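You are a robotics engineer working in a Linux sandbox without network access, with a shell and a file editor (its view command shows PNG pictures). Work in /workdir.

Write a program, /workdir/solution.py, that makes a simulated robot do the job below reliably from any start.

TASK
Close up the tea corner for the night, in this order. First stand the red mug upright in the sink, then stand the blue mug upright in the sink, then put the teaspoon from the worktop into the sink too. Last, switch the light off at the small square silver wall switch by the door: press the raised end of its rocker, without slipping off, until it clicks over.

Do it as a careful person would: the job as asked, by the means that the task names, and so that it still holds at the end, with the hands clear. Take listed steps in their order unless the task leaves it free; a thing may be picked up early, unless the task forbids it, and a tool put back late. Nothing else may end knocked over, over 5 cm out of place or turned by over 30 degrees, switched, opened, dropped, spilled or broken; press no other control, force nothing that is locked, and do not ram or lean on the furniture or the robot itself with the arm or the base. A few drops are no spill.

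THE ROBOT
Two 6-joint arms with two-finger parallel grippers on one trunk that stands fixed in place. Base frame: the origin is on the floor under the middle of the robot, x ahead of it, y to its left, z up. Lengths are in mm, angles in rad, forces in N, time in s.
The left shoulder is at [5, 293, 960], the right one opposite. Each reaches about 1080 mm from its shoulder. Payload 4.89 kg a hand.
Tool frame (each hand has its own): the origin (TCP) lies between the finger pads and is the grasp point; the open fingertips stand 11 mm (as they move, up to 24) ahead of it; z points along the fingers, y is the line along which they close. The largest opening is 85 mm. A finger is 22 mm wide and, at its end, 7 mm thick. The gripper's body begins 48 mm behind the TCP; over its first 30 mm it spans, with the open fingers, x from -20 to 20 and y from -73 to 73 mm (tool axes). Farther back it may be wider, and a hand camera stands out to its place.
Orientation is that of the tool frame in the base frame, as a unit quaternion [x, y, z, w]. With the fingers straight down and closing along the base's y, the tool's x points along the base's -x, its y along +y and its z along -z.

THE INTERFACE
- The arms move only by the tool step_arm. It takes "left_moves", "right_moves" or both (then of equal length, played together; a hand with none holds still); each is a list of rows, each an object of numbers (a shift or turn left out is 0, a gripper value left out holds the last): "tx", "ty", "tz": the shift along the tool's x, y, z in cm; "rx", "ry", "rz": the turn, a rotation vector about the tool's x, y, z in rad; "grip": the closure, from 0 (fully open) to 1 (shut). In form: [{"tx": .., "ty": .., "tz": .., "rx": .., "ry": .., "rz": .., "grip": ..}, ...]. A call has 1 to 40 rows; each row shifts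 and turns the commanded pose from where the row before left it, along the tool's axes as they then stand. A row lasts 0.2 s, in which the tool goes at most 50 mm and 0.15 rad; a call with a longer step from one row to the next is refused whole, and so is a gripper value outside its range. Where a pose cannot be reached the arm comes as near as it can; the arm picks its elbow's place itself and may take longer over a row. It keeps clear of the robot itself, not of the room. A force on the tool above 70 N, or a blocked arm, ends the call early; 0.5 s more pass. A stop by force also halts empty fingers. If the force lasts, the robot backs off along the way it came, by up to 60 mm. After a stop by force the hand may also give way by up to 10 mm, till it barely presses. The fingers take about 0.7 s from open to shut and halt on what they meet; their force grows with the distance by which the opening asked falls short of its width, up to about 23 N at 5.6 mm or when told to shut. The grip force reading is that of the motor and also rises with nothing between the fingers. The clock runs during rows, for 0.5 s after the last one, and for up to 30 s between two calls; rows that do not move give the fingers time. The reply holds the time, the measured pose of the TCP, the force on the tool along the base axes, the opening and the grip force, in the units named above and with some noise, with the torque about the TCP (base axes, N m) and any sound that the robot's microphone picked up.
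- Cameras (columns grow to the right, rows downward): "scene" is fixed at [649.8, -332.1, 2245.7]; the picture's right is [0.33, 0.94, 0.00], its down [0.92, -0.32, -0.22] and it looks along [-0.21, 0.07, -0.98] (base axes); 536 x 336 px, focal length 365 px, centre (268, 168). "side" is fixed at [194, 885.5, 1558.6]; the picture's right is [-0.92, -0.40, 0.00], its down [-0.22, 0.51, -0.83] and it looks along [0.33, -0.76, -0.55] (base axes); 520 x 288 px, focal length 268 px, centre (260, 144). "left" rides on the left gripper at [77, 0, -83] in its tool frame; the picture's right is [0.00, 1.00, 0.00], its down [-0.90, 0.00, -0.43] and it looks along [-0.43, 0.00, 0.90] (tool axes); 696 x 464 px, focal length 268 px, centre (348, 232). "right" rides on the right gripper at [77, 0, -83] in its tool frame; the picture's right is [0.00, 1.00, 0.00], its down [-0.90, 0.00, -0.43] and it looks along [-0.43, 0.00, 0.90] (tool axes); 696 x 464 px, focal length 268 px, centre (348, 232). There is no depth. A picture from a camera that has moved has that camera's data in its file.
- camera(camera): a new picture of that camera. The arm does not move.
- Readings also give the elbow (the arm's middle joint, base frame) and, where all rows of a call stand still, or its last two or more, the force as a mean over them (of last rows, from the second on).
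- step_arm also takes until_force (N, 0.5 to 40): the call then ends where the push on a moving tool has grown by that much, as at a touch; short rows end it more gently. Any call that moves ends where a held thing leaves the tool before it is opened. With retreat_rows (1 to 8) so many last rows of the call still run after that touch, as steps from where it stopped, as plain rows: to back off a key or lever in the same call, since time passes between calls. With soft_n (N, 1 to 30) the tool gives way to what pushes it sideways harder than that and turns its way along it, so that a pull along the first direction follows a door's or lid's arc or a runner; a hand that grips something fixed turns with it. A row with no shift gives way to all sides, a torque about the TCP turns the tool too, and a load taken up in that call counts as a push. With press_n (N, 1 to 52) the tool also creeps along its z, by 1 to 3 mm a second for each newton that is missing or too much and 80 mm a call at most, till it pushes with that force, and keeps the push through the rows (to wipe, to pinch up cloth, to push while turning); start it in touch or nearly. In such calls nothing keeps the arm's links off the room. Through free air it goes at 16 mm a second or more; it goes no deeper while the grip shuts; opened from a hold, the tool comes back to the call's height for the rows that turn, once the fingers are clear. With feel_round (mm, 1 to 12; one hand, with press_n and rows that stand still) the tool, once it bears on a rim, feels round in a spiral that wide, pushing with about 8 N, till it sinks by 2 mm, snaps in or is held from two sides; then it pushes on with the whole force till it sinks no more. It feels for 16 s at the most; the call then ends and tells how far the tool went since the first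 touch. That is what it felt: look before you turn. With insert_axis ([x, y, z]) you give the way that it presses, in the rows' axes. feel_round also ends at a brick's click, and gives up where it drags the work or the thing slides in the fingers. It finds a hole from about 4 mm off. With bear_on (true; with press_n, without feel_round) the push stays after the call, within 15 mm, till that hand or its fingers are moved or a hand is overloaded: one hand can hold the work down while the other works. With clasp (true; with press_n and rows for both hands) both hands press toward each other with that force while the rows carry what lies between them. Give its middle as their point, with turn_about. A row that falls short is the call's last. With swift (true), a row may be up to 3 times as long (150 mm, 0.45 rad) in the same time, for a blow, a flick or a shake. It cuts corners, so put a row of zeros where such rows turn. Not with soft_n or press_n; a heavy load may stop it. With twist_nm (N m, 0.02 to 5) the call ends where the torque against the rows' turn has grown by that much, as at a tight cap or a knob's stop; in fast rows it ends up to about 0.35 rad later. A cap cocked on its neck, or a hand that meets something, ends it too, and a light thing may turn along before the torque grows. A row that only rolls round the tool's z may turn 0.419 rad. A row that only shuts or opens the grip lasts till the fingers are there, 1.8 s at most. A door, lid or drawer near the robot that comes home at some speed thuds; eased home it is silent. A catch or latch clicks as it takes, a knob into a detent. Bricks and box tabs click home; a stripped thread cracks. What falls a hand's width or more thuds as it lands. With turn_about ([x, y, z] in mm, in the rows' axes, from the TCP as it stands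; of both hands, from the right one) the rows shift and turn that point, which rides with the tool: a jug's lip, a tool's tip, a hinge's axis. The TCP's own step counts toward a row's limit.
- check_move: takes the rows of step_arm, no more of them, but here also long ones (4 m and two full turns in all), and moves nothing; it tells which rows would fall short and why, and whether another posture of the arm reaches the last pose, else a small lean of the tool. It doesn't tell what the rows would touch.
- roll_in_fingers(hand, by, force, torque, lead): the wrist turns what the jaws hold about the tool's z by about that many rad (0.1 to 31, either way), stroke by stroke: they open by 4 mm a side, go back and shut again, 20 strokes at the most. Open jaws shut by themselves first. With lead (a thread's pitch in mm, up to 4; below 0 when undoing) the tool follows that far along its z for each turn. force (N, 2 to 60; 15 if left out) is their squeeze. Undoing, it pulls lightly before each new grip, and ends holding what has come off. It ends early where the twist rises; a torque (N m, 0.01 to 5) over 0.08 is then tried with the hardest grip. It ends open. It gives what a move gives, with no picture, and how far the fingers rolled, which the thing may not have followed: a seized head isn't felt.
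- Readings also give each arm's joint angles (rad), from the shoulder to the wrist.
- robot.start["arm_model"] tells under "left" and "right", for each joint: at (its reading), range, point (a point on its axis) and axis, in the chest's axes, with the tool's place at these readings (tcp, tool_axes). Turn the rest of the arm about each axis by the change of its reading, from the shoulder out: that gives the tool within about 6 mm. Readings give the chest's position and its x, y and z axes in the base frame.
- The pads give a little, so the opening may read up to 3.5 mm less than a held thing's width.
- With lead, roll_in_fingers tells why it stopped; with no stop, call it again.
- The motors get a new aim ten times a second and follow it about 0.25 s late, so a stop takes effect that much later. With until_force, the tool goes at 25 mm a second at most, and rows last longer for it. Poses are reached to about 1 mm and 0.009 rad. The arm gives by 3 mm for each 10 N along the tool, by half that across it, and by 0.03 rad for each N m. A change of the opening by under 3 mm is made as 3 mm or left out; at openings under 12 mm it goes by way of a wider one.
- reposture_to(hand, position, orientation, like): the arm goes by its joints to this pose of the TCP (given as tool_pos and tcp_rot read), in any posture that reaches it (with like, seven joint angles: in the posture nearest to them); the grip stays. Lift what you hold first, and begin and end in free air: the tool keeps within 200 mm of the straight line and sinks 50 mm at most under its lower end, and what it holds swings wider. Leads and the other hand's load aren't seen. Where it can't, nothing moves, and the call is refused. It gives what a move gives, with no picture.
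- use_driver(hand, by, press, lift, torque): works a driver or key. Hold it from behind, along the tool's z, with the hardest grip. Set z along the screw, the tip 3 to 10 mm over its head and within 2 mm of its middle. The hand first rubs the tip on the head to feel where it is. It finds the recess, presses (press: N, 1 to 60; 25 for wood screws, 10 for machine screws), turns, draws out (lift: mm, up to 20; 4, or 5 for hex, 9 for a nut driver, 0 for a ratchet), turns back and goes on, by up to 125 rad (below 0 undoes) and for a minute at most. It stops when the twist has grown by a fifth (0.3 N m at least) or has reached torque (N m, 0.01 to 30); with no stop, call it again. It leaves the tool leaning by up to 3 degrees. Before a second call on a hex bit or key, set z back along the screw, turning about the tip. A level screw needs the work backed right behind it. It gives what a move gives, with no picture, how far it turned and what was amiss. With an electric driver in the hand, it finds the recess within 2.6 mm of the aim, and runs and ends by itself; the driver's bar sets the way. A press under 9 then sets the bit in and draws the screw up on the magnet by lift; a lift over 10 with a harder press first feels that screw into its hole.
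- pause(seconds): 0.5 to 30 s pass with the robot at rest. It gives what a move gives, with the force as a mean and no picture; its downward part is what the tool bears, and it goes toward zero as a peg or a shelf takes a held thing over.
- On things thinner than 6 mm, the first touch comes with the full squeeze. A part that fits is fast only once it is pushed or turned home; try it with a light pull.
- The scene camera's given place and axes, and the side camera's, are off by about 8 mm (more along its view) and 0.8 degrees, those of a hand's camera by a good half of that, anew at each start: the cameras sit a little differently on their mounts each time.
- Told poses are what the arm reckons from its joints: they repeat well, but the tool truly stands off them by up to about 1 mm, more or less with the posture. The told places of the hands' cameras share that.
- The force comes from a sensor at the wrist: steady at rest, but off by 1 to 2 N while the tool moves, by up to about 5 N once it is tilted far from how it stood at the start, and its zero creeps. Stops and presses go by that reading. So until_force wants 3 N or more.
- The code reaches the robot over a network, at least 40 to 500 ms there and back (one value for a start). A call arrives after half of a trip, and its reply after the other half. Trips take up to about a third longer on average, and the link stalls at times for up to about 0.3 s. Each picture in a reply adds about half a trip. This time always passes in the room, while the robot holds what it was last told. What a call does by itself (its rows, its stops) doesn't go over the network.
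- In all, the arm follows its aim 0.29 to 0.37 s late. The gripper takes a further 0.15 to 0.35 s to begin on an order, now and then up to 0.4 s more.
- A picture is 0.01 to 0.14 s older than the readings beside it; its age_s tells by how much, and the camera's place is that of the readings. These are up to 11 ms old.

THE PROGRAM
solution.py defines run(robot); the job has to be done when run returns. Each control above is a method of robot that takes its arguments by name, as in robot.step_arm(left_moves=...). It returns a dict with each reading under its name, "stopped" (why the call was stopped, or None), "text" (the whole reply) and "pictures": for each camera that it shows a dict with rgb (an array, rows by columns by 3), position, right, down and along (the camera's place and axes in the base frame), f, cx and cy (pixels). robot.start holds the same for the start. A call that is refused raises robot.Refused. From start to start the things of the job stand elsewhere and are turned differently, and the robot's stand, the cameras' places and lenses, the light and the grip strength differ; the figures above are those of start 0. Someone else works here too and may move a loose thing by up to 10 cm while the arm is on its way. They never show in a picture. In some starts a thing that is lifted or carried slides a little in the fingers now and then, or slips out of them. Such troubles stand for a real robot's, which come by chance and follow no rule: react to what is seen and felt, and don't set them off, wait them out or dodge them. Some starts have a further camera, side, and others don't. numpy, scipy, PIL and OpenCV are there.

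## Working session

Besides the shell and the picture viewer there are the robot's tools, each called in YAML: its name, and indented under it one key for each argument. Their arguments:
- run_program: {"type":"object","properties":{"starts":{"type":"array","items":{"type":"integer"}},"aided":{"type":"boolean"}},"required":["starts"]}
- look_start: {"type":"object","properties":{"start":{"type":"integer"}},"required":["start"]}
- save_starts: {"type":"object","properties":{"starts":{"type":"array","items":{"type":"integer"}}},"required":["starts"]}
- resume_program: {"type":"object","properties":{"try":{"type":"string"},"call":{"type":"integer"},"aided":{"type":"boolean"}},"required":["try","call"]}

Start 0 reads:
time_s: 0.0
left_tool_pos: [360.4, 144.1, 1326.7]
left_tcp_rot: [0.0, 1.0, -0.001, 0.0]
left_contact_force: [0.0, 0.0, 0.0]
left_ft_torque: [0.0, 0.0, 0.0]
left_grip_width: 85.2
left_grip_force: 0.1
left_joint angles: [0.408, -0.14, 0.0, 1.211, 1.073, 1.569, 0.408]
left_elbow: [3.0, 436.8, 1381.1]
right_tool_pos: [351.6, -163.2, 1326.5]
right_tcp_rot: [0.0, 1.0, 0.0, 0.0]
right_contact_force: [0.0, 0.0, 0.0]
right_ft_torque: [0.0, 0.0, 0.0]
right_grip_width: 85.2
right_grip_force: 0.1
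right_joint angles: [0.37, -0.183, 0.0, 1.246, 1.063, 1.571, 0.37]
right_elbow: [-14.9, -442.0, 1378.0]
chest position: [-0.0, 0.0, 959.9]
chest axes: [[1.0, 0.0, 0.0], [0.0, 1.0, 0.0], [0.0, 0.0, 1.0]]
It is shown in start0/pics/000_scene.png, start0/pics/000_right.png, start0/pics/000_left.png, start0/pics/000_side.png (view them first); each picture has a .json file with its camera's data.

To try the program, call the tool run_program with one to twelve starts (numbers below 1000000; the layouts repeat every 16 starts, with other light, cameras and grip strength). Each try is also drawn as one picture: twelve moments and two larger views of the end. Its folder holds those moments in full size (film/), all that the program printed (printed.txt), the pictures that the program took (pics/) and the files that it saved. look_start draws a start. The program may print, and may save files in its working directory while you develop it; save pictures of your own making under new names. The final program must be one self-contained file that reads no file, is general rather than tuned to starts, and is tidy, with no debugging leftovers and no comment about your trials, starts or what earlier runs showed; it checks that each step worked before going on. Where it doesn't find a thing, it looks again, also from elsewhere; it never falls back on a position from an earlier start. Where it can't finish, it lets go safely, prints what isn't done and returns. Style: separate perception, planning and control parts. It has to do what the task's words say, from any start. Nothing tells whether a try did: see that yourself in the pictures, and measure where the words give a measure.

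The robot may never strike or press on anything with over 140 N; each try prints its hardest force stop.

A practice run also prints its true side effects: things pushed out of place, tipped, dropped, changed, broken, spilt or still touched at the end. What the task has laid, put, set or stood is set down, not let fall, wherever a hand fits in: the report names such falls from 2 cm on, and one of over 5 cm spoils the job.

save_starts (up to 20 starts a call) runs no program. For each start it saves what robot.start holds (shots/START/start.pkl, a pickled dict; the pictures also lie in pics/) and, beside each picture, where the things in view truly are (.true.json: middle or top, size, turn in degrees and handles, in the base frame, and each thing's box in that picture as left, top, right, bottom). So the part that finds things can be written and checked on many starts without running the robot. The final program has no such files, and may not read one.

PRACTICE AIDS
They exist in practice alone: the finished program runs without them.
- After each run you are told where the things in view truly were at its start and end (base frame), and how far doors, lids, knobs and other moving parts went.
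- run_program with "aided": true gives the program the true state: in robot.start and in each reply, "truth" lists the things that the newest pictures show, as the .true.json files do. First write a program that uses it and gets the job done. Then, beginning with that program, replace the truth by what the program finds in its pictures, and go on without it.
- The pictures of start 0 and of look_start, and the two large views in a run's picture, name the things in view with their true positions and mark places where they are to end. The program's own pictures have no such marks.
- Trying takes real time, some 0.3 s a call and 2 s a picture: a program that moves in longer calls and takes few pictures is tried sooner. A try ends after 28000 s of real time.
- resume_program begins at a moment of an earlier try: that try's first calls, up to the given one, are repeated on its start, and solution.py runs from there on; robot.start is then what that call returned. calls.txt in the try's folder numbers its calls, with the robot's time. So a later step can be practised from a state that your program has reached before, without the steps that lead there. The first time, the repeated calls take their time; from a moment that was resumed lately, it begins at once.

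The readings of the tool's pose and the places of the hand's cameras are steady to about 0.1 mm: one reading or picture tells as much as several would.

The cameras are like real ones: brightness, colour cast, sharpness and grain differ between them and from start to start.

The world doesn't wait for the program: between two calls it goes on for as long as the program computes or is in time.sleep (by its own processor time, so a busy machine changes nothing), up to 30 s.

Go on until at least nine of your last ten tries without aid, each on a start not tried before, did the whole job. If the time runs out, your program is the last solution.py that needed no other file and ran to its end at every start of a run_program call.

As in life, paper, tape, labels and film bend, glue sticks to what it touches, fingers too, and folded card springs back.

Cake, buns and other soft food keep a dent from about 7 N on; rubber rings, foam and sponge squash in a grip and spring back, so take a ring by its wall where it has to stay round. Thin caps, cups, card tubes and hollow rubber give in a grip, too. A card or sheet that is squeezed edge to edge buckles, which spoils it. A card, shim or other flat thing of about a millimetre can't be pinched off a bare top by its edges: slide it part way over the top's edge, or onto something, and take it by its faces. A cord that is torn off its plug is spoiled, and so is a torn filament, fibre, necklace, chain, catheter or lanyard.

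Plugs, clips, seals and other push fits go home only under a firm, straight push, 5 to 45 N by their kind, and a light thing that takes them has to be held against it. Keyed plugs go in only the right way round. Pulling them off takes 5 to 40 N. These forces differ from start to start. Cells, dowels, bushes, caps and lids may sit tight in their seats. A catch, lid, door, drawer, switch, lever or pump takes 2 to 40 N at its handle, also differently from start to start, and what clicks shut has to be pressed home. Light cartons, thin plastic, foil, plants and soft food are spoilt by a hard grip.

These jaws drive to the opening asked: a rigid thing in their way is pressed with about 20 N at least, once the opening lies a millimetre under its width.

```bash
cd /workdir; ls -laR . | head -50; cat start0/pics/*.json; nproc; free -g; python3 -c "import sys, numpy, scipy, cv2; print(sys.version, numpy.__version__, scipy.__version__, cv2.__version__)"
```

```text
.:
total 16
drwxr-xr-x  4 agent agent 4096 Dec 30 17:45 .
drwxr-xr-x 22 root  root  4096 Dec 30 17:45 ..
drwxr-xr-x  2 agent agent 4096 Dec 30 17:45 pics
drwxr-xr-x  3 agent agent 4096 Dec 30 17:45 start0

./pics:
total 8
drwxr-xr-x 2 agent agent 4096 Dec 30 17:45 .
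drwxr-xr-x 4 agent agent 4096 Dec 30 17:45 ..

./start0:
total 12
drwxr-xr-x 3 agent agent 4096 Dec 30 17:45 .
drwxr-xr-x 4 agent agent 4096 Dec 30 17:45 ..
drwxr-xr-x 2 agent agent 4096 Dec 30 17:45 pics

./start0/pics:
total 1348
drwxr-xr-x 2 agent agent   4096 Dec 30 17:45 .
drwxr-xr-x 3 agent agent   4096 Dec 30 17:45 ..
-rw-r--r-- 1 agent agent    193 Jan  1  1970 000_left.json
-rw-r--r-- 1 agent agent 364188 Jan  1  1970 000_left.png
-rw-r--r-- 1 agent agent    193 Jan  1  1970 000_right.json
-rw-r--r-- 1 agent agent 463690 Jan  1  1970 000_right.png
-rw-r--r-- 1 agent agent    193 Jan  1  1970 000_scene.json
-rw-r--r-- 1 agent agent 288883 Jan  1  1970 000_scene.png
-rw-r--r-- 1 agent agent    194 Jan  1  1970 000_side.json
-rw-r--r-- 1 agent agent 230972 Jan  1  1970 000_side.png
{"position": [284.5, 143.7, 1409.6], "right": [-0.0003, 1.0, -0.0008], "down": [0.902, 0.0006, 0.4317], "along": [0.4317, -0.0005, -0.902], "f": 267.8, "cx": 348.0, "cy": 232.0, "age_s": 0.074}{"position": [274.7, -163.6, 1410.1], "right": [0.0002, 1.0, 0.0019], "down": [0.9025, -0.001, 0.4307], "along": [0.4307, 0.0016, -0.9025], "f": 267.8, "cx": 348.0, "cy": 232.0, "age_s": 0.078}{"position": [649.8, -332.1, 2245.7], "right": [0.3312, 0.9436, 0.0], "down": [0.9202, -0.323, -0.221], "along": [-0.2086, 0.0732, -0.9753], "f": 365.3, "cx": 268.0, "cy": 168.0, "age_s": 0.07}{"position": [194.0, 885.5, 1558.6], "right": [-0.917, -0.3988, 0.0], "down": [-0.2212, 0.5087, -0.832], "along": [0.3318, -0.763, -0.5547], "f": 268.5, "cx": 260.0, "cy": 144.0, "age_s": 0.085}2
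               total        used        free      shared  buff/cache   available
Mem:               3           0           3           0           0           3
Swap:              0           0           0
3.13.15 (main, Aug  5 2026, 12:25:43) [GCC 15.3.0] 2.3.5 1.16.1 4.12.0
```

View /workdir/start0/pics/000_scene.png

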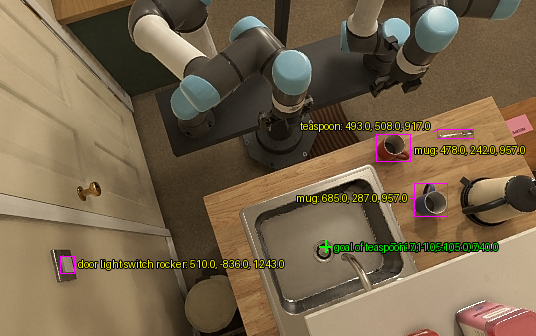

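View /workdir/start0/pics/000_right.png

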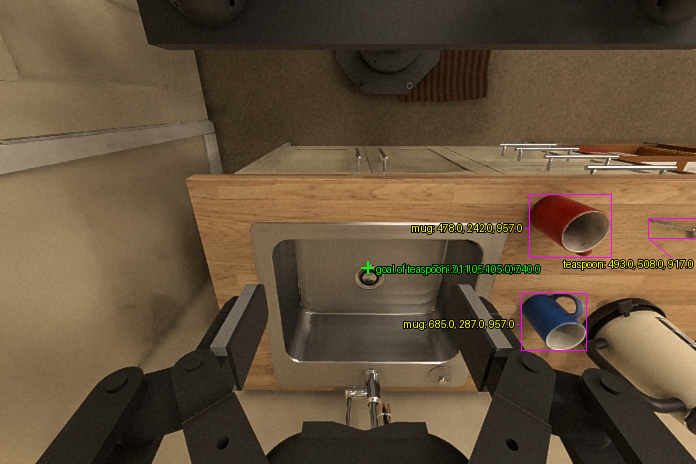

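View /workdir/start0/pics/000_left.png

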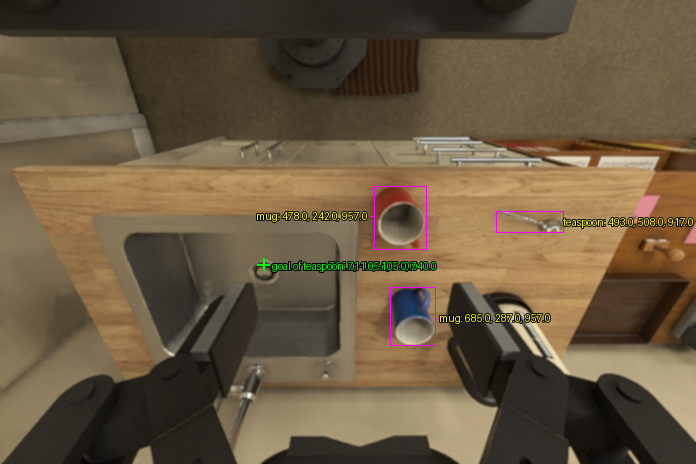

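View /workdir/start0/pics/000_side.png

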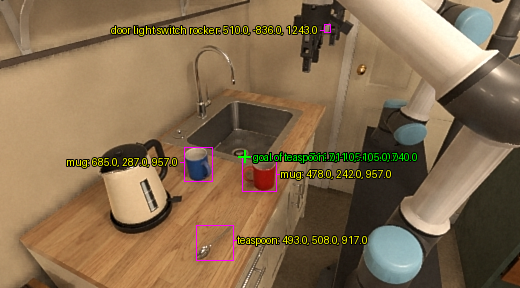

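save_starts:
  starts: [0,1,2,3,4,5,6,7,8,9,10,11,12,13,14,15]

```text
shots/0: start.pkl, pics/000_scene.true.json, pics/000_right.true.json, pics/000_left.true.json, pics/000_side.true.json
shots/1: start.pkl, pics/000_scene.true.json, pics/000_right.true.json, pics/000_left.true.json, pics/000_side.true.json
shots/2: start.pkl, pics/000_scene.true.json, pics/000_right.true.json, pics/000_left.true.json, pics/000_side.true.json
shots/3: start.pkl, pics/000_scene.true.json, pics/000_right.true.json, pics/000_left.true.json, pics/000_side.true.json
shots/4: start.pkl, pics/000_scene.true.json, pics/000_right.true.json, pics/000_left.true.json, pics/000_side.true.json
shots/5: start.pkl, pics/000_scene.true.json, pics/000_right.true.json, pics/000_left.true.json, pics/000_side.true.json
shots/6: start.pkl, pics/000_scene.true.json, pics/000_right.true.json, pics/000_left.true.json, pics/000_side.true.json
shots/7: start.pkl, pics/000_scene.true.json, pics/000_right.true.json, pics/000_left.true.json, pics/000_side.true.json
shots/8: start.pkl, pics/000_scene.true.json, pics/000_right.true.json, pics/000_left.true.json, pics/000_side.true.json
shots/9: start.pkl, pics/000_scene.true.json, pics/000_right.true.json, pics/000_left.true.json, pics/000_side.true.json
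shots/10: start.pkl, pics/000_scene.true.json, pics/000_right.true.json, pics/000_left.true.json, pics/000_side.true.json
shots/11: start.pkl, pics/000_scene.true.json, pics/000_right.true.json, pics/000_left.true.json, pics/000_side.true.json
shots/12: start.pkl, pics/000_scene.true.json, pics/000_right.true.json, pics/000_left.true.json, pics/000_side.true.json
shots/13: start.pkl, pics/000_scene.true.json, pics/000_right.true.json, pics/000_left.true.json, pics/000_side.true.json
shots/14: start.pkl, pics/000_scene.true.json, pics/000_right.true.json, pics/000_left.true.json, pics/000_side.true.json
shots/15: start.pkl, pics/000_scene.true.json, pics/000_right.true.json, pics/000_left.true.json, pics/000_side.true.json
```

```bash
cd /workdir; ls shots/0 shots/0/pics; cat shots/0/pics/*.true.json; python3 -c "
import pickle
d=pickle.load(open('shots/0/start.pkl','rb'))
for k,v in d.items():
    if k=='pictures':
        for c,p in v.items(): print(c,{a:(b if a!='rgb' else b.shape) for a,b in p.items()})
    else: print(k,repr(v))
"
```

```text
shots/0:
pics
start.pkl

shots/0/pics:
000_left.json
000_left.png
000_left.true.json
000_right.json
000_right.png
000_right.true.json
000_scene.json
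000_scene.png
000_scene.true.json
000_side.json
000_side.png
000_side.true.json
{"time_s": 0.0, "things": [{"name": "mug", "centre": [478.0, 242.0, 957.0], "size": [116.0, 78.0, 95.0], "yaw": 35.0, "tilt": 0, "foot_top_z": [910.0, 1005.0], "handles": [[522.0, 273.0, 965.0]], "box": [374, 186, 426, 249]}, {"name": "sink bowl inside", "top": [711.0, -105.0, 740.0], "size": [436.0, 346.0], "yaw": -90.0}, {"name": "mug", "centre": [685.0, 287.0, 957.0], "size": [116.0, 78.0, 95.0], "yaw": 160.0, "tilt": 0, "foot_top_z": [910.0, 1005.0], "handles": [[635.0, 305.0, 965.0]], "box": [390, 287, 435, 345]}, {"name": "teaspoon", "centre": [493.0, 508.0, 917.0], "size": [140.0, 29.0, 14.0], "yaw": 78.0, "tilt": 0, "foot_top_z": [910.0, 924.0], "handles": [[489.0, 489.0, 917.0]], "box": [496, 211, 563, 232]}, {"name": "door light switch rocker", "centre": [510.0, -836.0, 1243.0], "handles": [[510.0, -836.0, 1223.0]], "moves": "turns", "axis": [-1.0, 0.0, 0.0], "pivot": [510.0, -837.0, 1243.0], "now": 7.0, "shut_open": [-7.0, 7.0]}]}{"time_s": 0.0, "things": [{"name": "mug", "centre": [478.0, 242.0, 957.0], "size": [116.0, 78.0, 95.0], "yaw": 35.0, "tilt": 0, "foot_top_z": [910.0, 1005.0], "handles": [[522.0, 273.0, 965.0]], "box": [529, 194, 611, 257]}, {"name": "sink bowl inside", "top": [711.0, -105.0, 740.0], "size": [436.0, 346.0], "yaw": -90.0}, {"name": "mug", "centre": [685.0, 287.0, 957.0], "size": [116.0, 78.0, 95.0], "yaw": 160.0, "tilt": 0, "foot_top_z": [910.0, 1005.0], "handles": [[635.0, 305.0, 965.0]], "box": [521, 293, 586, 350]}, {"name": "teaspoon", "centre": [493.0, 508.0, 917.0], "size": [140.0, 29.0, 14.0], "yaw": 78.0, "tilt": 0, "foot_top_z": [910.0, 924.0], "handles": [[489.0, 489.0, 917.0]], "box": [648, 218, 696, 238]}, {"name": "door light switch rocker", "centre":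 [510.0, -836.0, 1243.0], "handles": [[510.0, -836.0, 1223.0]], "moves": "turns", "axis": [-1.0, 0.0, 0.0], "pivot": [510.0, -837.0, 1243.0], "now": 7.0, "shut_open": [-7.0, 7.0]}]}{"time_s": 0.0, "things": [{"name": "mug", "centre": [478.0, 242.0, 957.0], "size": [116.0, 78.0, 95.0], "yaw": 35.0, "tilt": 0, "foot_top_z": [910.0, 1005.0], "handles": [[522.0, 273.0, 965.0]], "box": [376, 134, 410, 161]}, {"name": "sink bowl inside", "top": [711.0, -105.0, 740.0], "size": [436.0, 346.0], "yaw": -90.0}, {"name": "mug", "centre": [685.0, 287.0, 957.0], "size": [116.0, 78.0, 95.0], "yaw": 160.0, "tilt": 0, "foot_top_z": [910.0, 1005.0], "handles": [[635.0, 305.0, 965.0]], "box": [414, 183, 447, 216]}, {"name": "teaspoon", "centre": [493.0, 508.0, 917.0], "size": [140.0, 29.0, 14.0], "yaw": 78.0, "tilt": 0, "foot_top_z": [910.0, 924.0], "handles": [[489.0, 489.0, 917.0]], "box": [437, 129, 473, 138]}, {"name": "door light switch rocker", "centre": [510.0, -836.0, 1243.0], "handles": [[510.0, -836.0, 1223.0]], "moves": "turns", "axis": [-1.0, 0.0, 0.0], "pivot": [510.0, -837.0, 1243.0], "now": 7.0, "shut_open": [-7.0, 7.0], "box": [60, 256, 74, 273]}]}{"time_s": 0.0, "things": [{"name": "mug", "centre": [478.0, 242.0, 957.0], "size": [116.0, 78.0, 95.0], "yaw": 35.0, "tilt": 0, "foot_top_z": [910.0, 1005.0], "handles": [[522.0, 273.0, 965.0]], "box": [242, 156, 276, 191]}, {"name": "sink bowl inside", "top": [711.0, -105.0, 740.0], "size": [436.0, 346.0], "yaw": -90.0}, {"name": "mug", "centre": [685.0, 287.0, 957.0], "size": [116.0, 78.0, 95.0], "yaw": 160.0, "tilt": 0, "foot_top_z": [910.0, 1005.0], "handles": [[635.0, 305.0, 965.0]], "box": [184, 147, 212, 181]}, {"name": "teaspoon", "centre": [493.0, 508.0, 917.0], "size": [140.0, 29.0, 14.0], "yaw": 78.0, "tilt": 0, "foot_top_z":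 [910.0, 924.0], "handles": [[489.0, 489.0, 917.0]], "box": [196, 225, 233, 260]}, {"name": "door light switch rocker", "centre": [510.0, -836.0, 1243.0], "handles": [[510.0, -836.0, 1223.0]], "moves": "turns", "axis": [-1.0, 0.0, 0.0], "pivot": [510.0, -837.0, 1243.0], "now": 7.0, "shut_open": [-7.0, 7.0], "box": [324, 24, 330, 32]}]}stopped None
text 'time_s: 0.0\nleft_tool_pos: [360.4, 144.1, 1326.7]\nleft_tcp_rot: [0.0, 1.0, -0.001, 0.0]\nleft_contact_force: [0.0, 0.0, 0.0]\nleft_ft_torque: [0.0, 0.0, 0.0]\nleft_grip_width: 85.2\nleft_grip_force: 0.1\nleft_joint angles: [0.408, -0.14, 0.0, 1.211, 1.073, 1.569, 0.408]\nleft_elbow: [3.0, 436.8, 1381.1]\nright_tool_pos: [351.6, -163.2, 1326.5]\nright_tcp_rot: [0.0, 1.0, 0.0, 0.0]\nright_contact_force: [0.0, 0.0, 0.0]\nright_ft_torque: [0.0, 0.0, 0.0]\nright_grip_width: 85.2\nright_grip_force: 0.1\nright_joint angles: [0.37, -0.183, 0.0, 1.246, 1.063, 1.571, 0.37]\nright_elbow: [-14.9, -442.0, 1378.0]\nchest position: [-0.0, 0.0, 959.9]\nchest axes: [[1.0, 0.0, 0.0], [0.0, 1.0, 0.0], [0.0, 0.0, 1.0]]'
time_s 0.0
left_tool_pos [360.4, 144.1, 1326.7]
left_tcp_rot [0.0, 1.0, -0.001, 0.0]
left_contact_force [0.0, 0.0, 0.0]
left_ft_torque [0.0, 0.0, 0.0]
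left_grip_width 85.2
left_grip_force 0.1
left_joint angles [0.408, -0.14, 0.0, 1.211, 1.073, 1.569, 0.408]
left_elbow [3.0, 436.8, 1381.1]
right_tool_pos [351.6, -163.2, 1326.5]
right_tcp_rot [0.0, 1.0, 0.0, 0.0]
right_contact_force [0.0, 0.0, 0.0]
right_ft_torque [0.0, 0.0, 0.0]
right_grip_width 85.2
right_grip_force 0.1
right_joint angles [0.37, -0.183, 0.0, 1.246, 1.063, 1.571, 0.37]
right_elbow [-14.9, -442.0, 1378.0]
chest position [-0.0, 0.0, 959.9]
chest axes [[1.0, 0.0, 0.0], [0.0, 1.0, 0.0], [0.0, 0.0, 1.0]]
scene {'position': array([ 649.8, -332.1, 2245.7]), 'right': array([0.3312, 0.9436, 0.    ]), 'down': array([ 0.9202, -0.323 , -0.221 ]), 'along': array([-0.2086,  0.0732, -0.9753]), 'f': 365.3, 'cx': 268.0, 'cy': 168.0, 'age_s': 0.07, 'rgb': (336, 536, 3)}
right {'position': array([ 274.7, -163.6, 1410.1]), 'right': array([2.0e-04, 1.0e+00, 1.9e-03]), 'down': array([ 0.9025, -0.001 ,  0.4307]), 'along': array([ 0.4307,  0.0016, -0.9025]), 'f': 267.8, 'cx': 348.0, 'cy': 232.0, 'age_s': 0.078, 'rgb': (464, 696, 3)}
left {'position': array([ 284.5,  143.7, 1409.6]), 'right': array([-3.e-04,  1.e+00, -8.e-04]), 'down': array([9.020e-01, 6.000e-04, 4.317e-01]), 'along': array([ 4.317e-01, -5.000e-04, -9.020e-01]), 'f': 267.8, 'cx': 348.0, 'cy': 232.0, 'age_s': 0.074, 'rgb': (464, 696, 3)}
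side {'position': array([ 194. ,  885.5, 1558.6]), 'right': array([-0.917 , -0.3988,  0.    ]), 'down': array([-0.2212,  0.5087, -0.832 ]), 'along': array([ 0.3318, -0.763 , -0.5547]), 'f': 268.5, 'cx': 260.0, 'cy': 144.0, 'age_s': 0.085, 'rgb': (288, 520, 3)}
arm_model {'left': {'at': [0.40753, -0.13963, 0.0, 1.21108, 1.07268, 1.5694, 0.40823], 'range': [[-2.96706, 2.96706], [-1.65806, 1.95477], [0.0, 0.0], [0.03491, 2.86234], [-1.15192, 4.76475], [-2.96706, 2.96706], [-3.05433, 3.05433]], 'point': [[60.0, 420.0, 0.0], [5.3, 293.3, 0.0], [5.3, 293.3, 0.0], [2.9, 437.0, 420.9], [318.9, 300.6, 608.6], [268.5, 184.0, 608.6], [360.4, 144.2, 508.7]], 'axis': [[0.0, 0.0, -1.0], [0.3964, 0.9181, 0.0], [0.0, 0.0, 0.0], [0.3964, 0.9181, 0.0], [-0.3964, -0.9181, 0.0], [0.9181, -0.3964, 0.0012], [-0.0006, 0.0018, 1.0]], 'slides': [False, False, False, False, False, False, False], 'tcp': [360.5, 143.9, 366.6], 'tool_axes': [[-1.0, -0.0006, -0.0006], [-0.0006, 1.0, -0.0018], [0.0006, -0.0018, -1.0]]}, 'right': {'at': [0.36949, -0.18378, 0.0, 1.24651, 1.06273, 1.5701, 0.36949], 'range': [[-2.96706, 2.96706], [-1.65806, 1.95477], [0.0, 0.0], [0.03491, 2.86234], [-1.15192, 4.76475], [-2.96706, 2.96706], [-3.05433, 3.05433]], 'point': [[60.0, -420.0, 0.0], [10.2, -291.3, 0.0], [10.2, -291.3, 0.0], [-15.0, -441.5, 417.8], [304.4, -317.8, 608.6], [258.5, -199.4, 608.6], [351.8, -163.2, 508.6]], 'axis': [[0.0, 0.0, 1.0], [-0.3611, 0.9325, 0.0], [0.0, 0.0, 0.0], [-0.3611, 0.9325, 0.0], [0.3611, -0.9325, 0.0], [-0.9325, -0.3611, -0.0001], [-0.0002, 0.0007, -1.0]], 'slides': [False, False, False, False, False, False, False], 'tcp': [351.7, -163.1, 366.5], 'tool_axes': [[-1.0, 0.0, 0.0002], [0.0, 1.0, 0.0007], [-0.0002, 0.0007, -1.0]]}}
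```

```bash
cd /workdir; cat > dump.py <<'E'
import pickle,json,sys,glob
for s in sorted(int(p.split('/')[1]) for p in glob.glob('shots/*')):
    if len(sys.argv)>1 and str(s) not in sys.argv[1:]: continue
    d=pickle.load(open(f'shots/{s}/start.pkl','rb'))
    t=json.load(open(f'shots/{s}/pics/000_scene.true.json'))
    print('==',s,d['left_tool_pos'],d['right_tool_pos'],d['left_tcp_rot'],d['chest position'])
    print('   ',{c:(p['rgb'].shape[:2],p['f'],p['position'].tolist()) for c,p in d['pictures'].items()})
    for o in t['things']:
        print('     ',{k:v for k,v in o.items() if k not in('tilt','moves')})
E
python3 dump.py
```

```text
== 0 [360.4, 144.1, 1326.7] [351.6, -163.2, 1326.5] [0.0, 1.0, -0.001, 0.0] [-0.0, 0.0, 959.9]
    {'scene': ((336, 536), 365.3, [649.8, -332.1, 2245.7]), 'right': ((464, 696), 267.8, [274.7, -163.6, 1410.1]), 'left': ((464, 696), 267.8, [284.5, 143.7, 1409.6]), 'side': ((288, 520), 268.5, [194.0, 885.5, 1558.6])}
      {'name': 'mug', 'centre': [478.0, 242.0, 957.0], 'size': [116.0, 78.0, 95.0], 'yaw': 35.0, 'foot_top_z': [910.0, 1005.0], 'handles': [[522.0, 273.0, 965.0]], 'box': [376, 134, 410, 161]}
      {'name': 'sink bowl inside', 'top': [711.0, -105.0, 740.0], 'size': [436.0, 346.0], 'yaw': -90.0}
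      {'name': 'mug', 'centre': [685.0, 287.0, 957.0], 'size': [116.0, 78.0, 95.0], 'yaw': 160.0, 'foot_top_z': [910.0, 1005.0], 'handles': [[635.0, 305.0, 965.0]], 'box': [414, 183, 447, 216]}
      {'name': 'teaspoon', 'centre': [493.0, 508.0, 917.0], 'size': [140.0, 29.0, 14.0], 'yaw': 78.0, 'foot_top_z': [910.0, 924.0], 'handles': [[489.0, 489.0, 917.0]], 'box': [437, 129, 473, 138]}
      {'name': 'door light switch rocker', 'centre': [510.0, -836.0, 1243.0], 'handles': [[510.0, -836.0, 1223.0]], 'axis': [-1.0, 0.0, 0.0], 'pivot': [510.0, -837.0, 1243.0], 'now': 7.0, 'shut_open': [-7.0, 7.0], 'box': [60, 256, 74, 273]}
== 1 [370.2, 117.5, 1325.9] [343.2, -180.9, 1326.3] [0.0, 1.0, 0.0, 0.0] [-0.1, -0.1, 960.0]
    {'scene': ((336, 536), 360.3, [869.1, -334.2, 2231.7]), 'right': ((464, 696), 267.8, [265.9, -180.6, 1409.7]), 'left': ((464, 696), 267.8, [292.7, 116.5, 1409.1]), 'side': ((288, 520), 191.1, [847.5, 566.1, 1962.4])}
      {'name': 'mug', 'centre': [559.0, 218.0, 957.0], 'size': [116.0, 78.0, 95.0], 'yaw': -147.0, 'foot_top_z': [910.0, 1005.0], 'handles': [[514.0, 189.0, 965.0]], 'box': [384, 155, 416, 183]}
      {'name': 'sink bowl inside', 'top': [811.0, -155.0, 740.0], 'size': [436.0, 346.0], 'yaw': -90.0}
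      {'name': 'mug', 'centre': [794.0, 159.0, 957.0], 'size': [116.0, 78.0, 95.0], 'yaw': -95.0, 'foot_top_z': [910.0, 1005.0], 'handles': [[790.0, 106.0, 965.0]], 'box': [385, 218, 422, 244]}
      {'name': 'teaspoon', 'centre': [657.0, 459.0, 917.0], 'size': [140.0, 29.0, 14.0], 'yaw': 145.0, 'foot_top_z': [910.0, 924.0], 'handles': [[673.0, 448.0, 917.0]], 'box': [455, 167, 469, 200]}
      {'name': 'door light switch rocker', 'centre': [610.0, -886.0, 1243.0], 'handles': [[610.0, -886.0, 1223.0]], 'axis': [-1.0, 0.0, 0.0], 'pivot': [610.0, -887.0, 1243.0], 'now': 7.0, 'shut_open': [-7.0, 7.0], 'box': [48, 215, 59, 234]}
== 2 [387.8, 2.8, 1363.6] [317.4, -222.9, 1326.3] [0.0, 1.0, -0.001, 0.0] [0.1, -0.0, 960.0]
    {'scene': ((336, 536), 236.0, [715.9, 138.3, 2137.6]), 'right': ((464, 696), 267.8, [240.3, -222.8, 1409.7]), 'left': ((464, 696), 267.8, [310.1, 2.8, 1446.5]), 'side': ((288, 520), 239.5, [651.4, 797.2, 1444.9])}
      {'name': 'mug', 'centre': [479.0, 129.0, 957.0], 'size': [116.0, 78.0, 95.0], 'yaw': 34.0, 'foot_top_z': [910.0, 1005.0], 'handles': [[523.0, 159.0, 965.0]], 'box': [300, 225, 319, 250]}
      {'name': 'sink bowl inside', 'top': [711.0, -205.0, 740.0], 'size': [436.0, 346.0], 'yaw': -90.0}
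      {'name': 'mug', 'centre': [726.0, 143.0, 957.0], 'size': [116.0, 78.0, 95.0], 'yaw': 112.0, 'foot_top_z': [910.0, 1005.0], 'handles': [[706.0, 192.0, 965.0]], 'box': [253, 259, 277, 280]}
      {'name': 'teaspoon', 'centre': [490.0, 355.0, 917.0], 'size': [140.0, 29.0, 14.0], 'yaw': -18.0, 'foot_top_z': [910.0, 924.0], 'handles': [[471.0, 361.0, 917.0]], 'box': [319, 278, 347, 290]}
      {'name': 'door light switch rocker', 'centre': [510.0, -936.0, 1243.0], 'handles': [[510.0, -936.0, 1223.0]], 'axis': [-1.0, 0.0, 0.0], 'pivot': [510.0, -937.0, 1243.0], 'now': 7.0, 'shut_open': [-7.0, 7.0], 'box': [183, 49, 194, 61]}
== 3 [381.8, 70.7, 1355.5] [337.9, -332.8, 1357.2] [0.0, 1.0, 0.0, -0.001] [-0.0, 0.1, 960.1]
    {'scene': ((336, 536), 388.5, [671.2, -517.8, 2177.5]), 'right': ((464, 696), 267.8, [261.0, -333.3, 1440.7]), 'left': ((464, 696), 267.8, [305.6, 70.2, 1438.8]), 'side': ((288, 520), 226.7, [712.4, 629.7, 1657.7])}
      {'name': 'mug', 'centre': [546.0, 135.0, 957.0], 'size': [116.0, 78.0, 95.0], 'yaw': -126.0, 'foot_top_z': [910.0, 1005.0], 'handles': [[515.0, 91.0, 965.0]], 'box': [384, 67, 424, 100]}
      {'name': 'sink bowl inside', 'top': [711.0, -205.0, 740.0], 'size': [436.0, 346.0], 'yaw': -90.0}
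      {'name': 'mug', 'centre': [720.0, 169.0, 957.0], 'size': [116.0, 78.0, 95.0], 'yaw': 62.0, 'foot_top_z': [910.0, 1005.0], 'handles': [[745.0, 216.0, 965.0]], 'box': [423, 102, 465, 133]}
      {'name': 'teaspoon', 'centre': [420.0, 243.0, 917.0], 'size': [140.0, 29.0, 14.0], 'yaw': -96.0, 'foot_top_z': [910.0, 924.0], 'handles': [[422.0, 262.0, 917.0]], 'box': [379, 34, 411, 55]}
      {'name': 'door light switch rocker', 'centre': [510.0, -936.0, 1243.0], 'handles': [[510.0, -936.0, 1223.0]], 'axis': [-1.0, 0.0, 0.0], 'pivot': [510.0, -937.0, 1243.0], 'now': 7.0, 'shut_open': [-7.0, 7.0], 'box': [77, 293, 98, 312]}
== 4 [383.3, 60.1, 1326.4] [352.4, -317.0, 1326.7] [0.0, 1.0, 0.0, 0.0] [-0.0, -0.1, 960.0]
    {'scene': ((336, 536), 201.3, [503.8, 209.3, 2193.1]), 'right': ((464, 696), 267.8, [275.5, -317.4, 1409.9]), 'left': ((464, 696), 267.8, [307.1, 60.2, 1409.2]), 'side': ((288, 520), 266.0, [624.8, 857.4, 1525.0])}
      {'name': 'mug', 'centre': [517.0, 363.0, 957.0], 'size': [116.0, 78.0, 95.0], 'yaw': 164.0, 'foot_top_z': [910.0, 1005.0], 'handles': [[465.0, 377.0, 965.0]], 'box': [247, 259, 267, 276]}
      {'name': 'sink bowl inside', 'top': [761.0, -205.0, 740.0], 'size': [436.0, 346.0], 'yaw': -90.0}
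      {'name': 'mug', 'centre': [879.0, 123.0, 957.0], 'size': [116.0, 78.0, 95.0], 'yaw': 103.0, 'foot_top_z': [910.0, 1005.0], 'handles': [[867.0, 176.0, 965.0]], 'box': [198, 201, 215, 222]}
      {'name': 'teaspoon', 'centre': [498.0, 89.0, 917.0], 'size': [140.0, 29.0, 14.0], 'yaw': 68.0, 'foot_top_z': [910.0, 924.0], 'handles': [[491.0, 71.0, 917.0]], 'box': [263, 210, 277, 230]}
      {'name': 'door light switch rocker', 'centre': [560.0, -936.0, 1243.0], 'handles': [[560.0, -936.0, 1223.0]], 'axis': [-1.0, 0.0, 0.0], 'pivot': [560.0, -937.0, 1243.0], 'now': 7.0, 'shut_open': [-7.0, 7.0], 'box': [290, 45, 298, 54]}
== 5 [384.5, 52.1, 1349.4] [378.8, -286.2, 1326.1] [0.0, 1.0, 0.0, -0.001] [-0.1, -0.0, 959.9]
    {'scene': ((336, 536), 209.7, [742.8, -1.1, 2192.2]), 'right': ((464, 696), 267.8, [302.3, -285.7, 1409.5]), 'left': ((464, 696), 267.8, [307.0, 52.5, 1432.2]), 'side': ((288, 520), 278.4, [982.9, 803.9, 1378.6])}
      {'name': 'mug', 'centre': [547.0, 215.0, 957.0], 'size': [116.0, 78.0, 95.0], 'yaw': 76.0, 'foot_top_z': [910.0, 1005.0], 'handles': [[560.0, 267.0, 965.0]], 'box': [311, 217, 329, 237]}
      {'name': 'sink bowl inside', 'top': [811.0, -155.0, 740.0], 'size': [436.0, 346.0], 'yaw': -90.0}
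      {'name': 'mug', 'centre': [942.0, 176.0, 957.0], 'size': [116.0, 78.0, 95.0], 'yaw': 73.0, 'foot_top_z': [910.0, 1005.0], 'handles': [[958.0, 227.0, 965.0]], 'box': [261, 268, 277, 292]}
      {'name': 'teaspoon', 'centre': [549.0, 388.0, 917.0], 'size': [140.0, 29.0, 14.0], 'yaw': 156.0, 'foot_top_z': [910.0, 924.0], 'handles': [[567.0, 380.0, 917.0]], 'box': [333, 242, 355, 254]}
      {'name': 'door light switch rocker', 'centre': [610.0, -886.0, 1243.0], 'handles': [[610.0, -886.0, 1223.0]], 'axis': [-1.0, 0.0, 0.0], 'pivot': [610.0, -887.0, 1243.0], 'now': 7.0, 'shut_open': [-7.0, 7.0], 'box': [155, 88, 166, 99]}
== 6 [385.0, 50.9, 1326.6] [324.3, -213.3, 1326.3] [0.0, 1.0, -0.001, 0.0] [0.1, 0.2, 959.8]
    {'scene': ((336, 536), 354.3, [886.9, -156.7, 2250.0]), 'right': ((464, 696), 267.8, [247.8, -213.0, 1409.6]), 'left': ((464, 696), 267.8, [307.8, 51.9, 1409.8]), 'side': ((288, 520), 328.2, [302.4, -432.5, 2217.1])}
      {'name': 'mug', 'centre': [540.0, 177.0, 957.0], 'size': [116.0, 78.0, 95.0], 'yaw': 169.0, 'foot_top_z': [910.0, 1005.0], 'handles': [[488.0, 187.0, 965.0]], 'box': [374, 218, 404, 249]}
      {'name': 'sink bowl inside', 'top': [761.0, -205.0, 740.0], 'size': [436.0, 346.0], 'yaw': -90.0}
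      {'name': 'mug', 'centre': [714.0, 174.0, 957.0], 'size': [116.0, 78.0, 95.0], 'yaw': -175.0, 'foot_top_z': [910.0, 1005.0], 'handles': [[661.0, 169.0, 965.0]], 'box': [363, 263, 393, 297]}
      {'name': 'teaspoon', 'centre': [553.0, 473.0, 917.0], 'size': [140.0, 29.0, 14.0], 'yaw': -19.0, 'foot_top_z': [910.0, 924.0], 'handles': [[535.0, 479.0, 917.0]], 'box': [456, 250, 475, 281]}
      {'name': 'door light switch rocker', 'centre': [560.0, -936.0, 1243.0], 'handles': [[560.0, -936.0, 1223.0]], 'axis': [-1.0, 0.0, 0.0], 'pivot': [560.0, -937.0, 1243.0], 'now': 7.0, 'shut_open': [-7.0, 7.0], 'box': [70, 100, 85, 120]}
== 7 [370.2, 115.0, 1363.2] [331.6, -201.8, 1354.9] [0.0, 1.0, 0.0, 0.0] [-0.3, 0.0, 960.0]
    {'scene': ((336, 536), 327.1, [667.3, -375.6, 2209.3]), 'right': ((464, 696), 267.8, [254.5, -202.2, 1438.3]), 'left': ((464, 696), 267.8, [294.2, 114.1, 1446.1]), 'side': ((288, 520), 347.0, [779.7, 1237.5, 1528.8])}
      {'name': 'mug', 'centre': [627.0, 266.0, 957.0], 'size': [116.0, 78.0, 95.0], 'yaw': -128.0, 'foot_top_z': [910.0, 1005.0], 'handles': [[594.0, 224.0, 965.0]], 'box': [385, 109, 419, 135]}
      {'name': 'sink bowl inside', 'top': [811.0, -105.0, 740.0], 'size': [436.0, 346.0], 'yaw': -90.0}
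      {'name': 'mug', 'centre': [811.0, 242.0, 957.0], 'size': [116.0, 78.0, 95.0], 'yaw': -7.0, 'foot_top_z': [910.0, 1005.0], 'handles': [[864.0, 236.0, 965.0]], 'box': [405, 148, 436, 178]}
      {'name': 'teaspoon', 'centre': [698.0, 420.0, 917.0], 'size': [140.0, 29.0, 14.0], 'yaw': -100.0, 'foot_top_z': [910.0, 924.0], 'handles': [[701.0, 439.0, 917.0]], 'box': [421, 113, 451, 128]}
      {'name': 'door light switch rocker', 'centre': [610.0, -836.0, 1243.0], 'handles': [[610.0, -836.0, 1223.0]], 'axis': [-1.0, 0.0, 0.0], 'pivot': [610.0, -837.0, 1243.0], 'now': 7.0, 'shut_open': [-7.0, 7.0], 'box': [107, 280, 123, 297]}
== 8 [366.5, 128.5, 1381.7] [350.1, -167.1, 1356.6] [0.0, 1.0, 0.0, 0.0] [-0.1, 0.2, 960.3]
    {'scene': ((336, 536), 238.2, [624.9, -37.8, 2254.5]), 'right': ((464, 696), 267.8, [273.7, -167.2, 1440.1]), 'left': ((464, 696), 267.8, [290.1, 128.1, 1464.7]), 'side': ((288, 520), 239.5, [808.9, 931.5, 1480.6])}
      {'name': 'mug', 'centre': [468.0, 278.0, 957.0], 'size': [116.0, 78.0, 95.0], 'yaw': -56.0, 'foot_top_z': [910.0, 1005.0], 'handles': [[498.0, 234.0, 965.0]], 'box': [321, 238, 346, 255]}
      {'name': 'sink bowl inside', 'top': [711.0, -105.0, 740.0], 'size': [436.0, 346.0], 'yaw': -90.0}
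      {'name': 'mug', 'centre': [715.0, 236.0, 957.0], 'size': [116.0, 78.0, 95.0], 'yaw': 96.0, 'foot_top_z': [910.0, 1005.0], 'handles': [[709.0, 289.0, 965.0]], 'box': [282, 262, 302, 283]}
      {'name': 'teaspoon', 'centre': [507.0, 533.0, 917.0], 'size': [140.0, 29.0, 14.0], 'yaw': 16.0, 'foot_top_z': [910.0, 924.0], 'handles': [[488.0, 528.0, 917.0]], 'box': [353, 275, 366, 301]}
      {'name': 'door light switch rocker', 'centre': [510.0, -836.0, 1243.0], 'handles': [[510.0, -836.0, 1223.0]], 'axis': [-1.0, 0.0, 0.0], 'pivot': [510.0, -837.0, 1243.0], 'now': 7.0, 'shut_open': [-7.0, 7.0], 'box': [166, 71, 177, 83]}
== 9 [385.4, 41.8, 1326.8] [333.9, -197.9, 1326.8] [0.001, 1.0, 0.0, 0.0] [0.0, 0.1, 960.0]
    {'scene': ((336, 536), 366.8, [781.1, -304.1, 2253.3]), 'right': ((464, 696), 267.8, [256.6, -197.7, 1409.8]), 'left': ((464, 696), 267.8, [307.6, 41.6, 1409.7]), 'side': ((288, 520), 246.5, [670.0, 939.5, 1437.8])}
      {'name': 'mug', 'centre': [581.0, 230.0, 957.0], 'size': [116.0, 78.0, 95.0], 'yaw': -98.0, 'foot_top_z': [910.0, 1005.0], 'handles': [[574.0, 177.0, 965.0]], 'box': [394, 173, 432, 199]}
      {'name': 'sink bowl inside', 'top': [761.0, -155.0, 740.0], 'size': [436.0, 346.0], 'yaw': -90.0}
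      {'name': 'mug', 'centre': [704.0, 162.0, 957.0], 'size': [116.0, 78.0, 95.0], 'yaw': 0.0, 'foot_top_z': [910.0, 1005.0], 'handles': [[758.0, 162.0, 965.0]], 'box': [381, 204, 413, 240]}
      {'name': 'teaspoon', 'centre': [483.0, 455.0, 917.0], 'size': [140.0, 29.0, 14.0], 'yaw': -118.0, 'foot_top_z': [910.0, 924.0], 'handles': [[492.0, 472.0, 917.0]], 'box': [442, 149, 477, 166]}
      {'name': 'door light switch rocker', 'centre': [560.0, -886.0, 1243.0], 'handles': [[560.0, -886.0, 1223.0]], 'axis': [-1.0, 0.0, 0.0], 'pivot': [560.0, -887.0, 1243.0], 'now': 7.0, 'shut_open': [-7.0, 7.0], 'box': [40, 185, 53, 205]}
== 10 [380.3, 77.4, 1326.5] [327.9, -208.8, 1369.6] [0.0, 1.0, 0.0, 0.0] [0.0, 0.1, 960.0]
    {'scene': ((336, 536), 313.7, [466.0, -395.5, 2157.5]), 'right': ((464, 696), 267.8, [250.8, -208.9, 1452.7]), 'left': ((464, 696), 267.8, [303.9, 77.2, 1409.7]), 'side': ((288, 520), 234.2, [889.4, 687.1, 1505.7])}
      {'name': 'mug', 'centre': [672.0, 178.0, 957.0], 'size': [116.0, 78.0, 95.0], 'yaw': -6.0, 'foot_top_z': [910.0, 1005.0], 'handles': [[725.0, 173.0, 965.0]], 'box': [122, 94, 152, 125]}
      {'name': 'sink bowl inside', 'top': [811.0, -155.0, 740.0], 'size': [436.0, 346.0], 'yaw': -90.0}
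      {'name': 'mug', 'centre': [931.0, 183.0, 957.0], 'size': [116.0, 78.0, 95.0], 'yaw': -143.0, 'foot_top_z': [910.0, 1005.0], 'handles': [[888.0, 151.0, 965.0]], 'box': [147, 29, 174, 62]}
      {'name': 'teaspoon', 'centre': [659.0, 290.0, 917.0], 'size': [140.0, 29.0, 14.0], 'yaw': 1.0, 'foot_top_z': [910.0, 924.0], 'handles': [[640.0, 290.0, 917.0]], 'box': [111, 90, 124, 123]}
      {'name': 'door light switch rocker', 'centre': [610.0, -886.0, 1243.0], 'handles': [[610.0, -886.0, 1223.0]], 'axis': [-1.0, 0.0, 0.0], 'pivot': [610.0, -887.0, 1243.0], 'now': 7.0, 'shut_open': [-7.0, 7.0], 'box': [435, 206, 450, 221]}
== 11 [382.8, 61.8, 1326.0] [378.1, -285.8, 1326.1] [0.0, 1.0, 0.0, 0.0] [-0.0, -0.1, 959.9]
    {'scene': ((336, 536), 280.0, [657.7, -651.4, 2173.8]), 'right': ((464, 696), 267.8, [301.4, -285.8, 1409.6]), 'left': ((464, 696), 267.8, [305.6, 62.4, 1409.2]), 'side': ((288, 520), 225.2, [667.9, 903.5, 1528.8])}
      {'name': 'mug', 'centre': [649.0, 154.0, 957.0], 'size': [116.0, 78.0, 95.0], 'yaw': -179.0, 'foot_top_z': [910.0, 1005.0], 'handles': [[596.0, 153.0, 965.0]], 'box': [335, 87, 361, 111]}
      {'name': 'sink bowl inside', 'top': [761.0, -155.0, 740.0], 'size': [436.0, 346.0], 'yaw': -90.0}
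      {'name': 'mug', 'centre': [825.0, 171.0, 957.0], 'size': [116.0, 78.0, 95.0], 'yaw': 76.0, 'foot_top_z': [910.0, 1005.0], 'handles': [[839.0, 223.0, 965.0]], 'box': [368, 100, 391, 125]}
      {'name': 'teaspoon', 'centre': [524.0, 490.0, 917.0], 'size': [140.0, 29.0, 14.0], 'yaw': 8.0, 'foot_top_z': [910.0, 924.0], 'handles': [[505.0, 487.0, 917.0]], 'box': [335, 40, 361, 48]}
      {'name': 'door light switch rocker', 'centre': [560.0, -886.0, 1243.0], 'handles': [[560.0, -886.0, 1223.0]], 'axis': [-1.0, 0.0, 0.0], 'pivot': [560.0, -887.0, 1243.0], 'now': 7.0, 'shut_open': [-7.0, 7.0], 'box': [197, 301, 212, 311]}
== 12 [377.8, 88.8, 1370.9] [383.3, -279.1, 1327.0] [0.0, 1.0, 0.0, 0.0] [0.1, -0.1, 960.1]
    {'scene': ((336, 536), 221.0, [589.4, -382.2, 2271.2]), 'right': ((464, 696), 267.8, [305.8, -279.4, 1410.1]), 'left': ((464, 696), 267.8, [301.8, 88.4, 1453.9]), 'side': ((288, 520), 194.4, [732.0, 787.3, 1723.7])}
      {'name': 'mug', 'centre': [542.0, 128.0, 957.0], 'size': [116.0, 78.0, 95.0], 'yaw': -55.0, 'foot_top_z': [910.0, 1005.0], 'handles': [[573.0, 84.0, 965.0]], 'box': [255, 78, 270, 99]}
      {'name': 'sink bowl inside', 'top': [811.0, -205.0, 740.0], 'size': [436.0, 346.0], 'yaw': -90.0}
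      {'name': 'mug', 'centre': [885.0, 173.0, 957.0], 'size': [116.0, 78.0, 95.0], 'yaw': 164.0, 'foot_top_z': [910.0, 1005.0], 'handles': [[833.0, 188.0, 965.0]], 'box': [313, 74, 334, 93]}
      {'name': 'teaspoon', 'centre': [646.0, 464.0, 917.0], 'size': [140.0, 29.0, 14.0], 'yaw': 156.0, 'foot_top_z': [910.0, 924.0], 'handles': [[664.0, 456.0, 917.0]], 'box': [271, 34, 292, 45]}
      {'name': 'door light switch rocker', 'centre': [610.0, -936.0, 1243.0], 'handles': [[610.0, -936.0, 1223.0]], 'axis': [-1.0, 0.0, 0.0], 'pivot': [610.0, -937.0, 1243.0], 'now': 7.0, 'shut_open': [-7.0, 7.0], 'box': [269, 299, 279, 306]}
== 13 [372.5, 108.5, 1326.2] [323.8, -213.6, 1326.5] [0.0, 1.0, 0.0, 0.0] [0.0, -0.2, 960.0]
    {'scene': ((336, 536), 221.7, [447.3, -471.0, 2187.9]), 'right': ((464, 696), 267.8, [247.1, -213.4, 1409.7]), 'left': ((464, 696), 267.8, [295.6, 108.9, 1409.3]), 'side': ((288, 520), 270.9, [184.5, 705.8, 1551.5])}
      {'name': 'mug', 'centre': [533.0, 264.0, 957.0], 'size': [116.0, 78.0, 95.0], 'yaw': 88.0, 'foot_top_z': [910.0, 1005.0], 'handles': [[535.0, 317.0, 965.0]], 'box': [276, 64, 290, 87]}
      {'name': 'sink bowl inside', 'top': [761.0, -155.0, 740.0], 'size': [436.0, 346.0], 'yaw': -90.0}
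      {'name': 'mug', 'centre': [759.0, 190.0, 957.0], 'size': [116.0, 78.0, 95.0], 'yaw': 4.0, 'foot_top_z': [910.0, 1005.0], 'handles': [[812.0, 193.0, 965.0]], 'box': [311, 75, 332, 95]}
      {'name': 'teaspoon', 'centre': [518.0, 395.0, 917.0], 'size': [140.0, 29.0, 14.0], 'yaw': 173.0, 'foot_top_z': [910.0, 924.0], 'handles': [[537.0, 393.0, 917.0]], 'box': [268, 56, 291, 61]}
      {'name': 'door light switch rocker', 'centre': [560.0, -886.0, 1243.0], 'handles': [[560.0, -886.0, 1223.0]], 'axis': [-1.0, 0.0, 0.0], 'pivot': [560.0, -887.0, 1243.0], 'now': 7.0, 'shut_open': [-7.0, 7.0], 'box': [297, 304, 310, 311]}
== 14 [382.5, 63.5, 1326.5] [379.1, -285.1, 1362.3] [0.0, 1.0, 0.0, 0.0] [-0.0, 0.1, 960.0]
    {'scene': ((336, 536), 364.7, [777.1, -390.1, 2228.1]), 'right': ((464, 696), 267.8, [302.4, -285.0, 1445.8]), 'left': ((464, 696), 267.8, [306.3, 64.1, 1409.5]), 'side': ((288, 520), 194.4, [809.7, 625.3, 1816.0])}
      {'name': 'mug', 'centre': [552.0, 127.0, 957.0], 'size': [116.0, 78.0, 95.0], 'yaw': 74.0, 'foot_top_z': [910.0, 1005.0], 'handles': [[567.0, 179.0, 965.0]], 'box': [381, 160, 418, 188]}
      {'name': 'sink bowl inside', 'top': [761.0, -205.0, 740.0], 'size': [436.0, 346.0], 'yaw': -90.0}
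      {'name': 'mug', 'centre': [751.0, 117.0, 957.0], 'size': [116.0, 78.0, 95.0], 'yaw': 99.0, 'foot_top_z': [910.0, 1005.0], 'handles': [[743.0, 170.0, 965.0]], 'box': [394, 219, 431, 244]}
      {'name': 'teaspoon', 'centre': [614.0, 391.0, 917.0], 'size': [140.0, 29.0, 14.0], 'yaw': -24.0, 'foot_top_z': [910.0, 924.0], 'handles': [[596.0, 399.0, 917.0]], 'box': [465, 163, 473, 198]}
      {'name': 'door light switch rocker', 'centre': [560.0, -936.0, 1243.0], 'handles': [[560.0, -936.0, 1223.0]], 'axis': [-1.0, 0.0, 0.0], 'pivot': [560.0, -937.0, 1243.0], 'now': 7.0, 'shut_open': [-7.0, 7.0], 'box': [52, 217, 64, 236]}
== 15 [381.2, 70.8, 1326.4] [338.7, -189.2, 1326.6] [0.0, 1.0, 0.0, 0.0] [-0.1, -0.1, 960.0]
    {'scene': ((336, 536), 257.0, [427.9, -541.1, 2116.0]), 'right': ((464, 696), 267.8, [261.5, -189.0, 1409.9]), 'left': ((464, 696), 267.8, [303.6, 70.5, 1409.4]), 'side': ((288, 520), 191.2, [728.5, 32.1, 2116.4])}
      {'name': 'mug', 'centre': [587.0, 179.0, 957.0], 'size': [116.0, 78.0, 95.0], 'yaw': -113.0, 'foot_top_z': [910.0, 1005.0], 'handles': [[566.0, 129.0, 965.0]], 'box': [172, 75, 194, 101]}
      {'name': 'sink bowl inside', 'top': [761.0, -155.0, 740.0], 'size': [436.0, 346.0], 'yaw': -90.0}
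      {'name': 'mug', 'centre': [894.0, 180.0, 957.0], 'size': [116.0, 78.0, 95.0], 'yaw': -170.0, 'foot_top_z': [910.0, 1005.0], 'handles': [[842.0, 170.0, 965.0]], 'box': [221, 34, 239, 59]}
      {'name': 'teaspoon', 'centre': [688.0, 247.0, 917.0], 'size': [140.0, 29.0, 14.0], 'yaw': 89.0, 'foot_top_z': [910.0, 924.0], 'handles': [[688.0, 228.0, 917.0]], 'box': [183, 64, 202, 83]}
      {'name': 'door light switch rocker', 'centre': [560.0, -886.0, 1243.0], 'handles': [[560.0, -886.0, 1223.0]], 'axis': [-1.0, 0.0, 0.0], 'pivot': [560.0, -887.0, 1243.0], 'now': 7.0, 'shut_open': [-7.0, 7.0], 'box': [367, 256, 382, 269]}
```

```bash
cd /workdir; mkdir -p viz; cat > mont.py <<'E'
import pickle,sys,cv2,numpy as np
def mont(ims,cols,w=None):
    h=max(i.shape[0] for i in ims); w=max(i.shape[1] for i in ims)
    rows=(len(ims)+cols-1)//cols
    M=np.zeros((rows*h,cols*w,3),np.uint8)
    for k,i in enumerate(ims):
        r,c=divmod(k,cols); M[r*h:r*h+i.shape[0],c*w:c*w+i.shape[1]]=i
    return M
if __name__=='__main__':
  for cam in ['scene','left','right','side']:
    for half in (0,1):
        ims=[]
        for s in range(half*8,half*8+8):
            d=pickle.load(open(f'shots/{s}/start.pkl','rb'))
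            if cam not in d['pictures']: continue
            im=d['pictures'][cam]['rgb'][:,:,::-1].copy()
            cv2.putText(im,str(s),(5,25),0,0.9,(0,255,255),2); ims.append(im)
        cv2.imwrite(f'viz/{cam}{half}.png',mont(ims,3))
E
python3 mont.py
```

```text
(no output)
```

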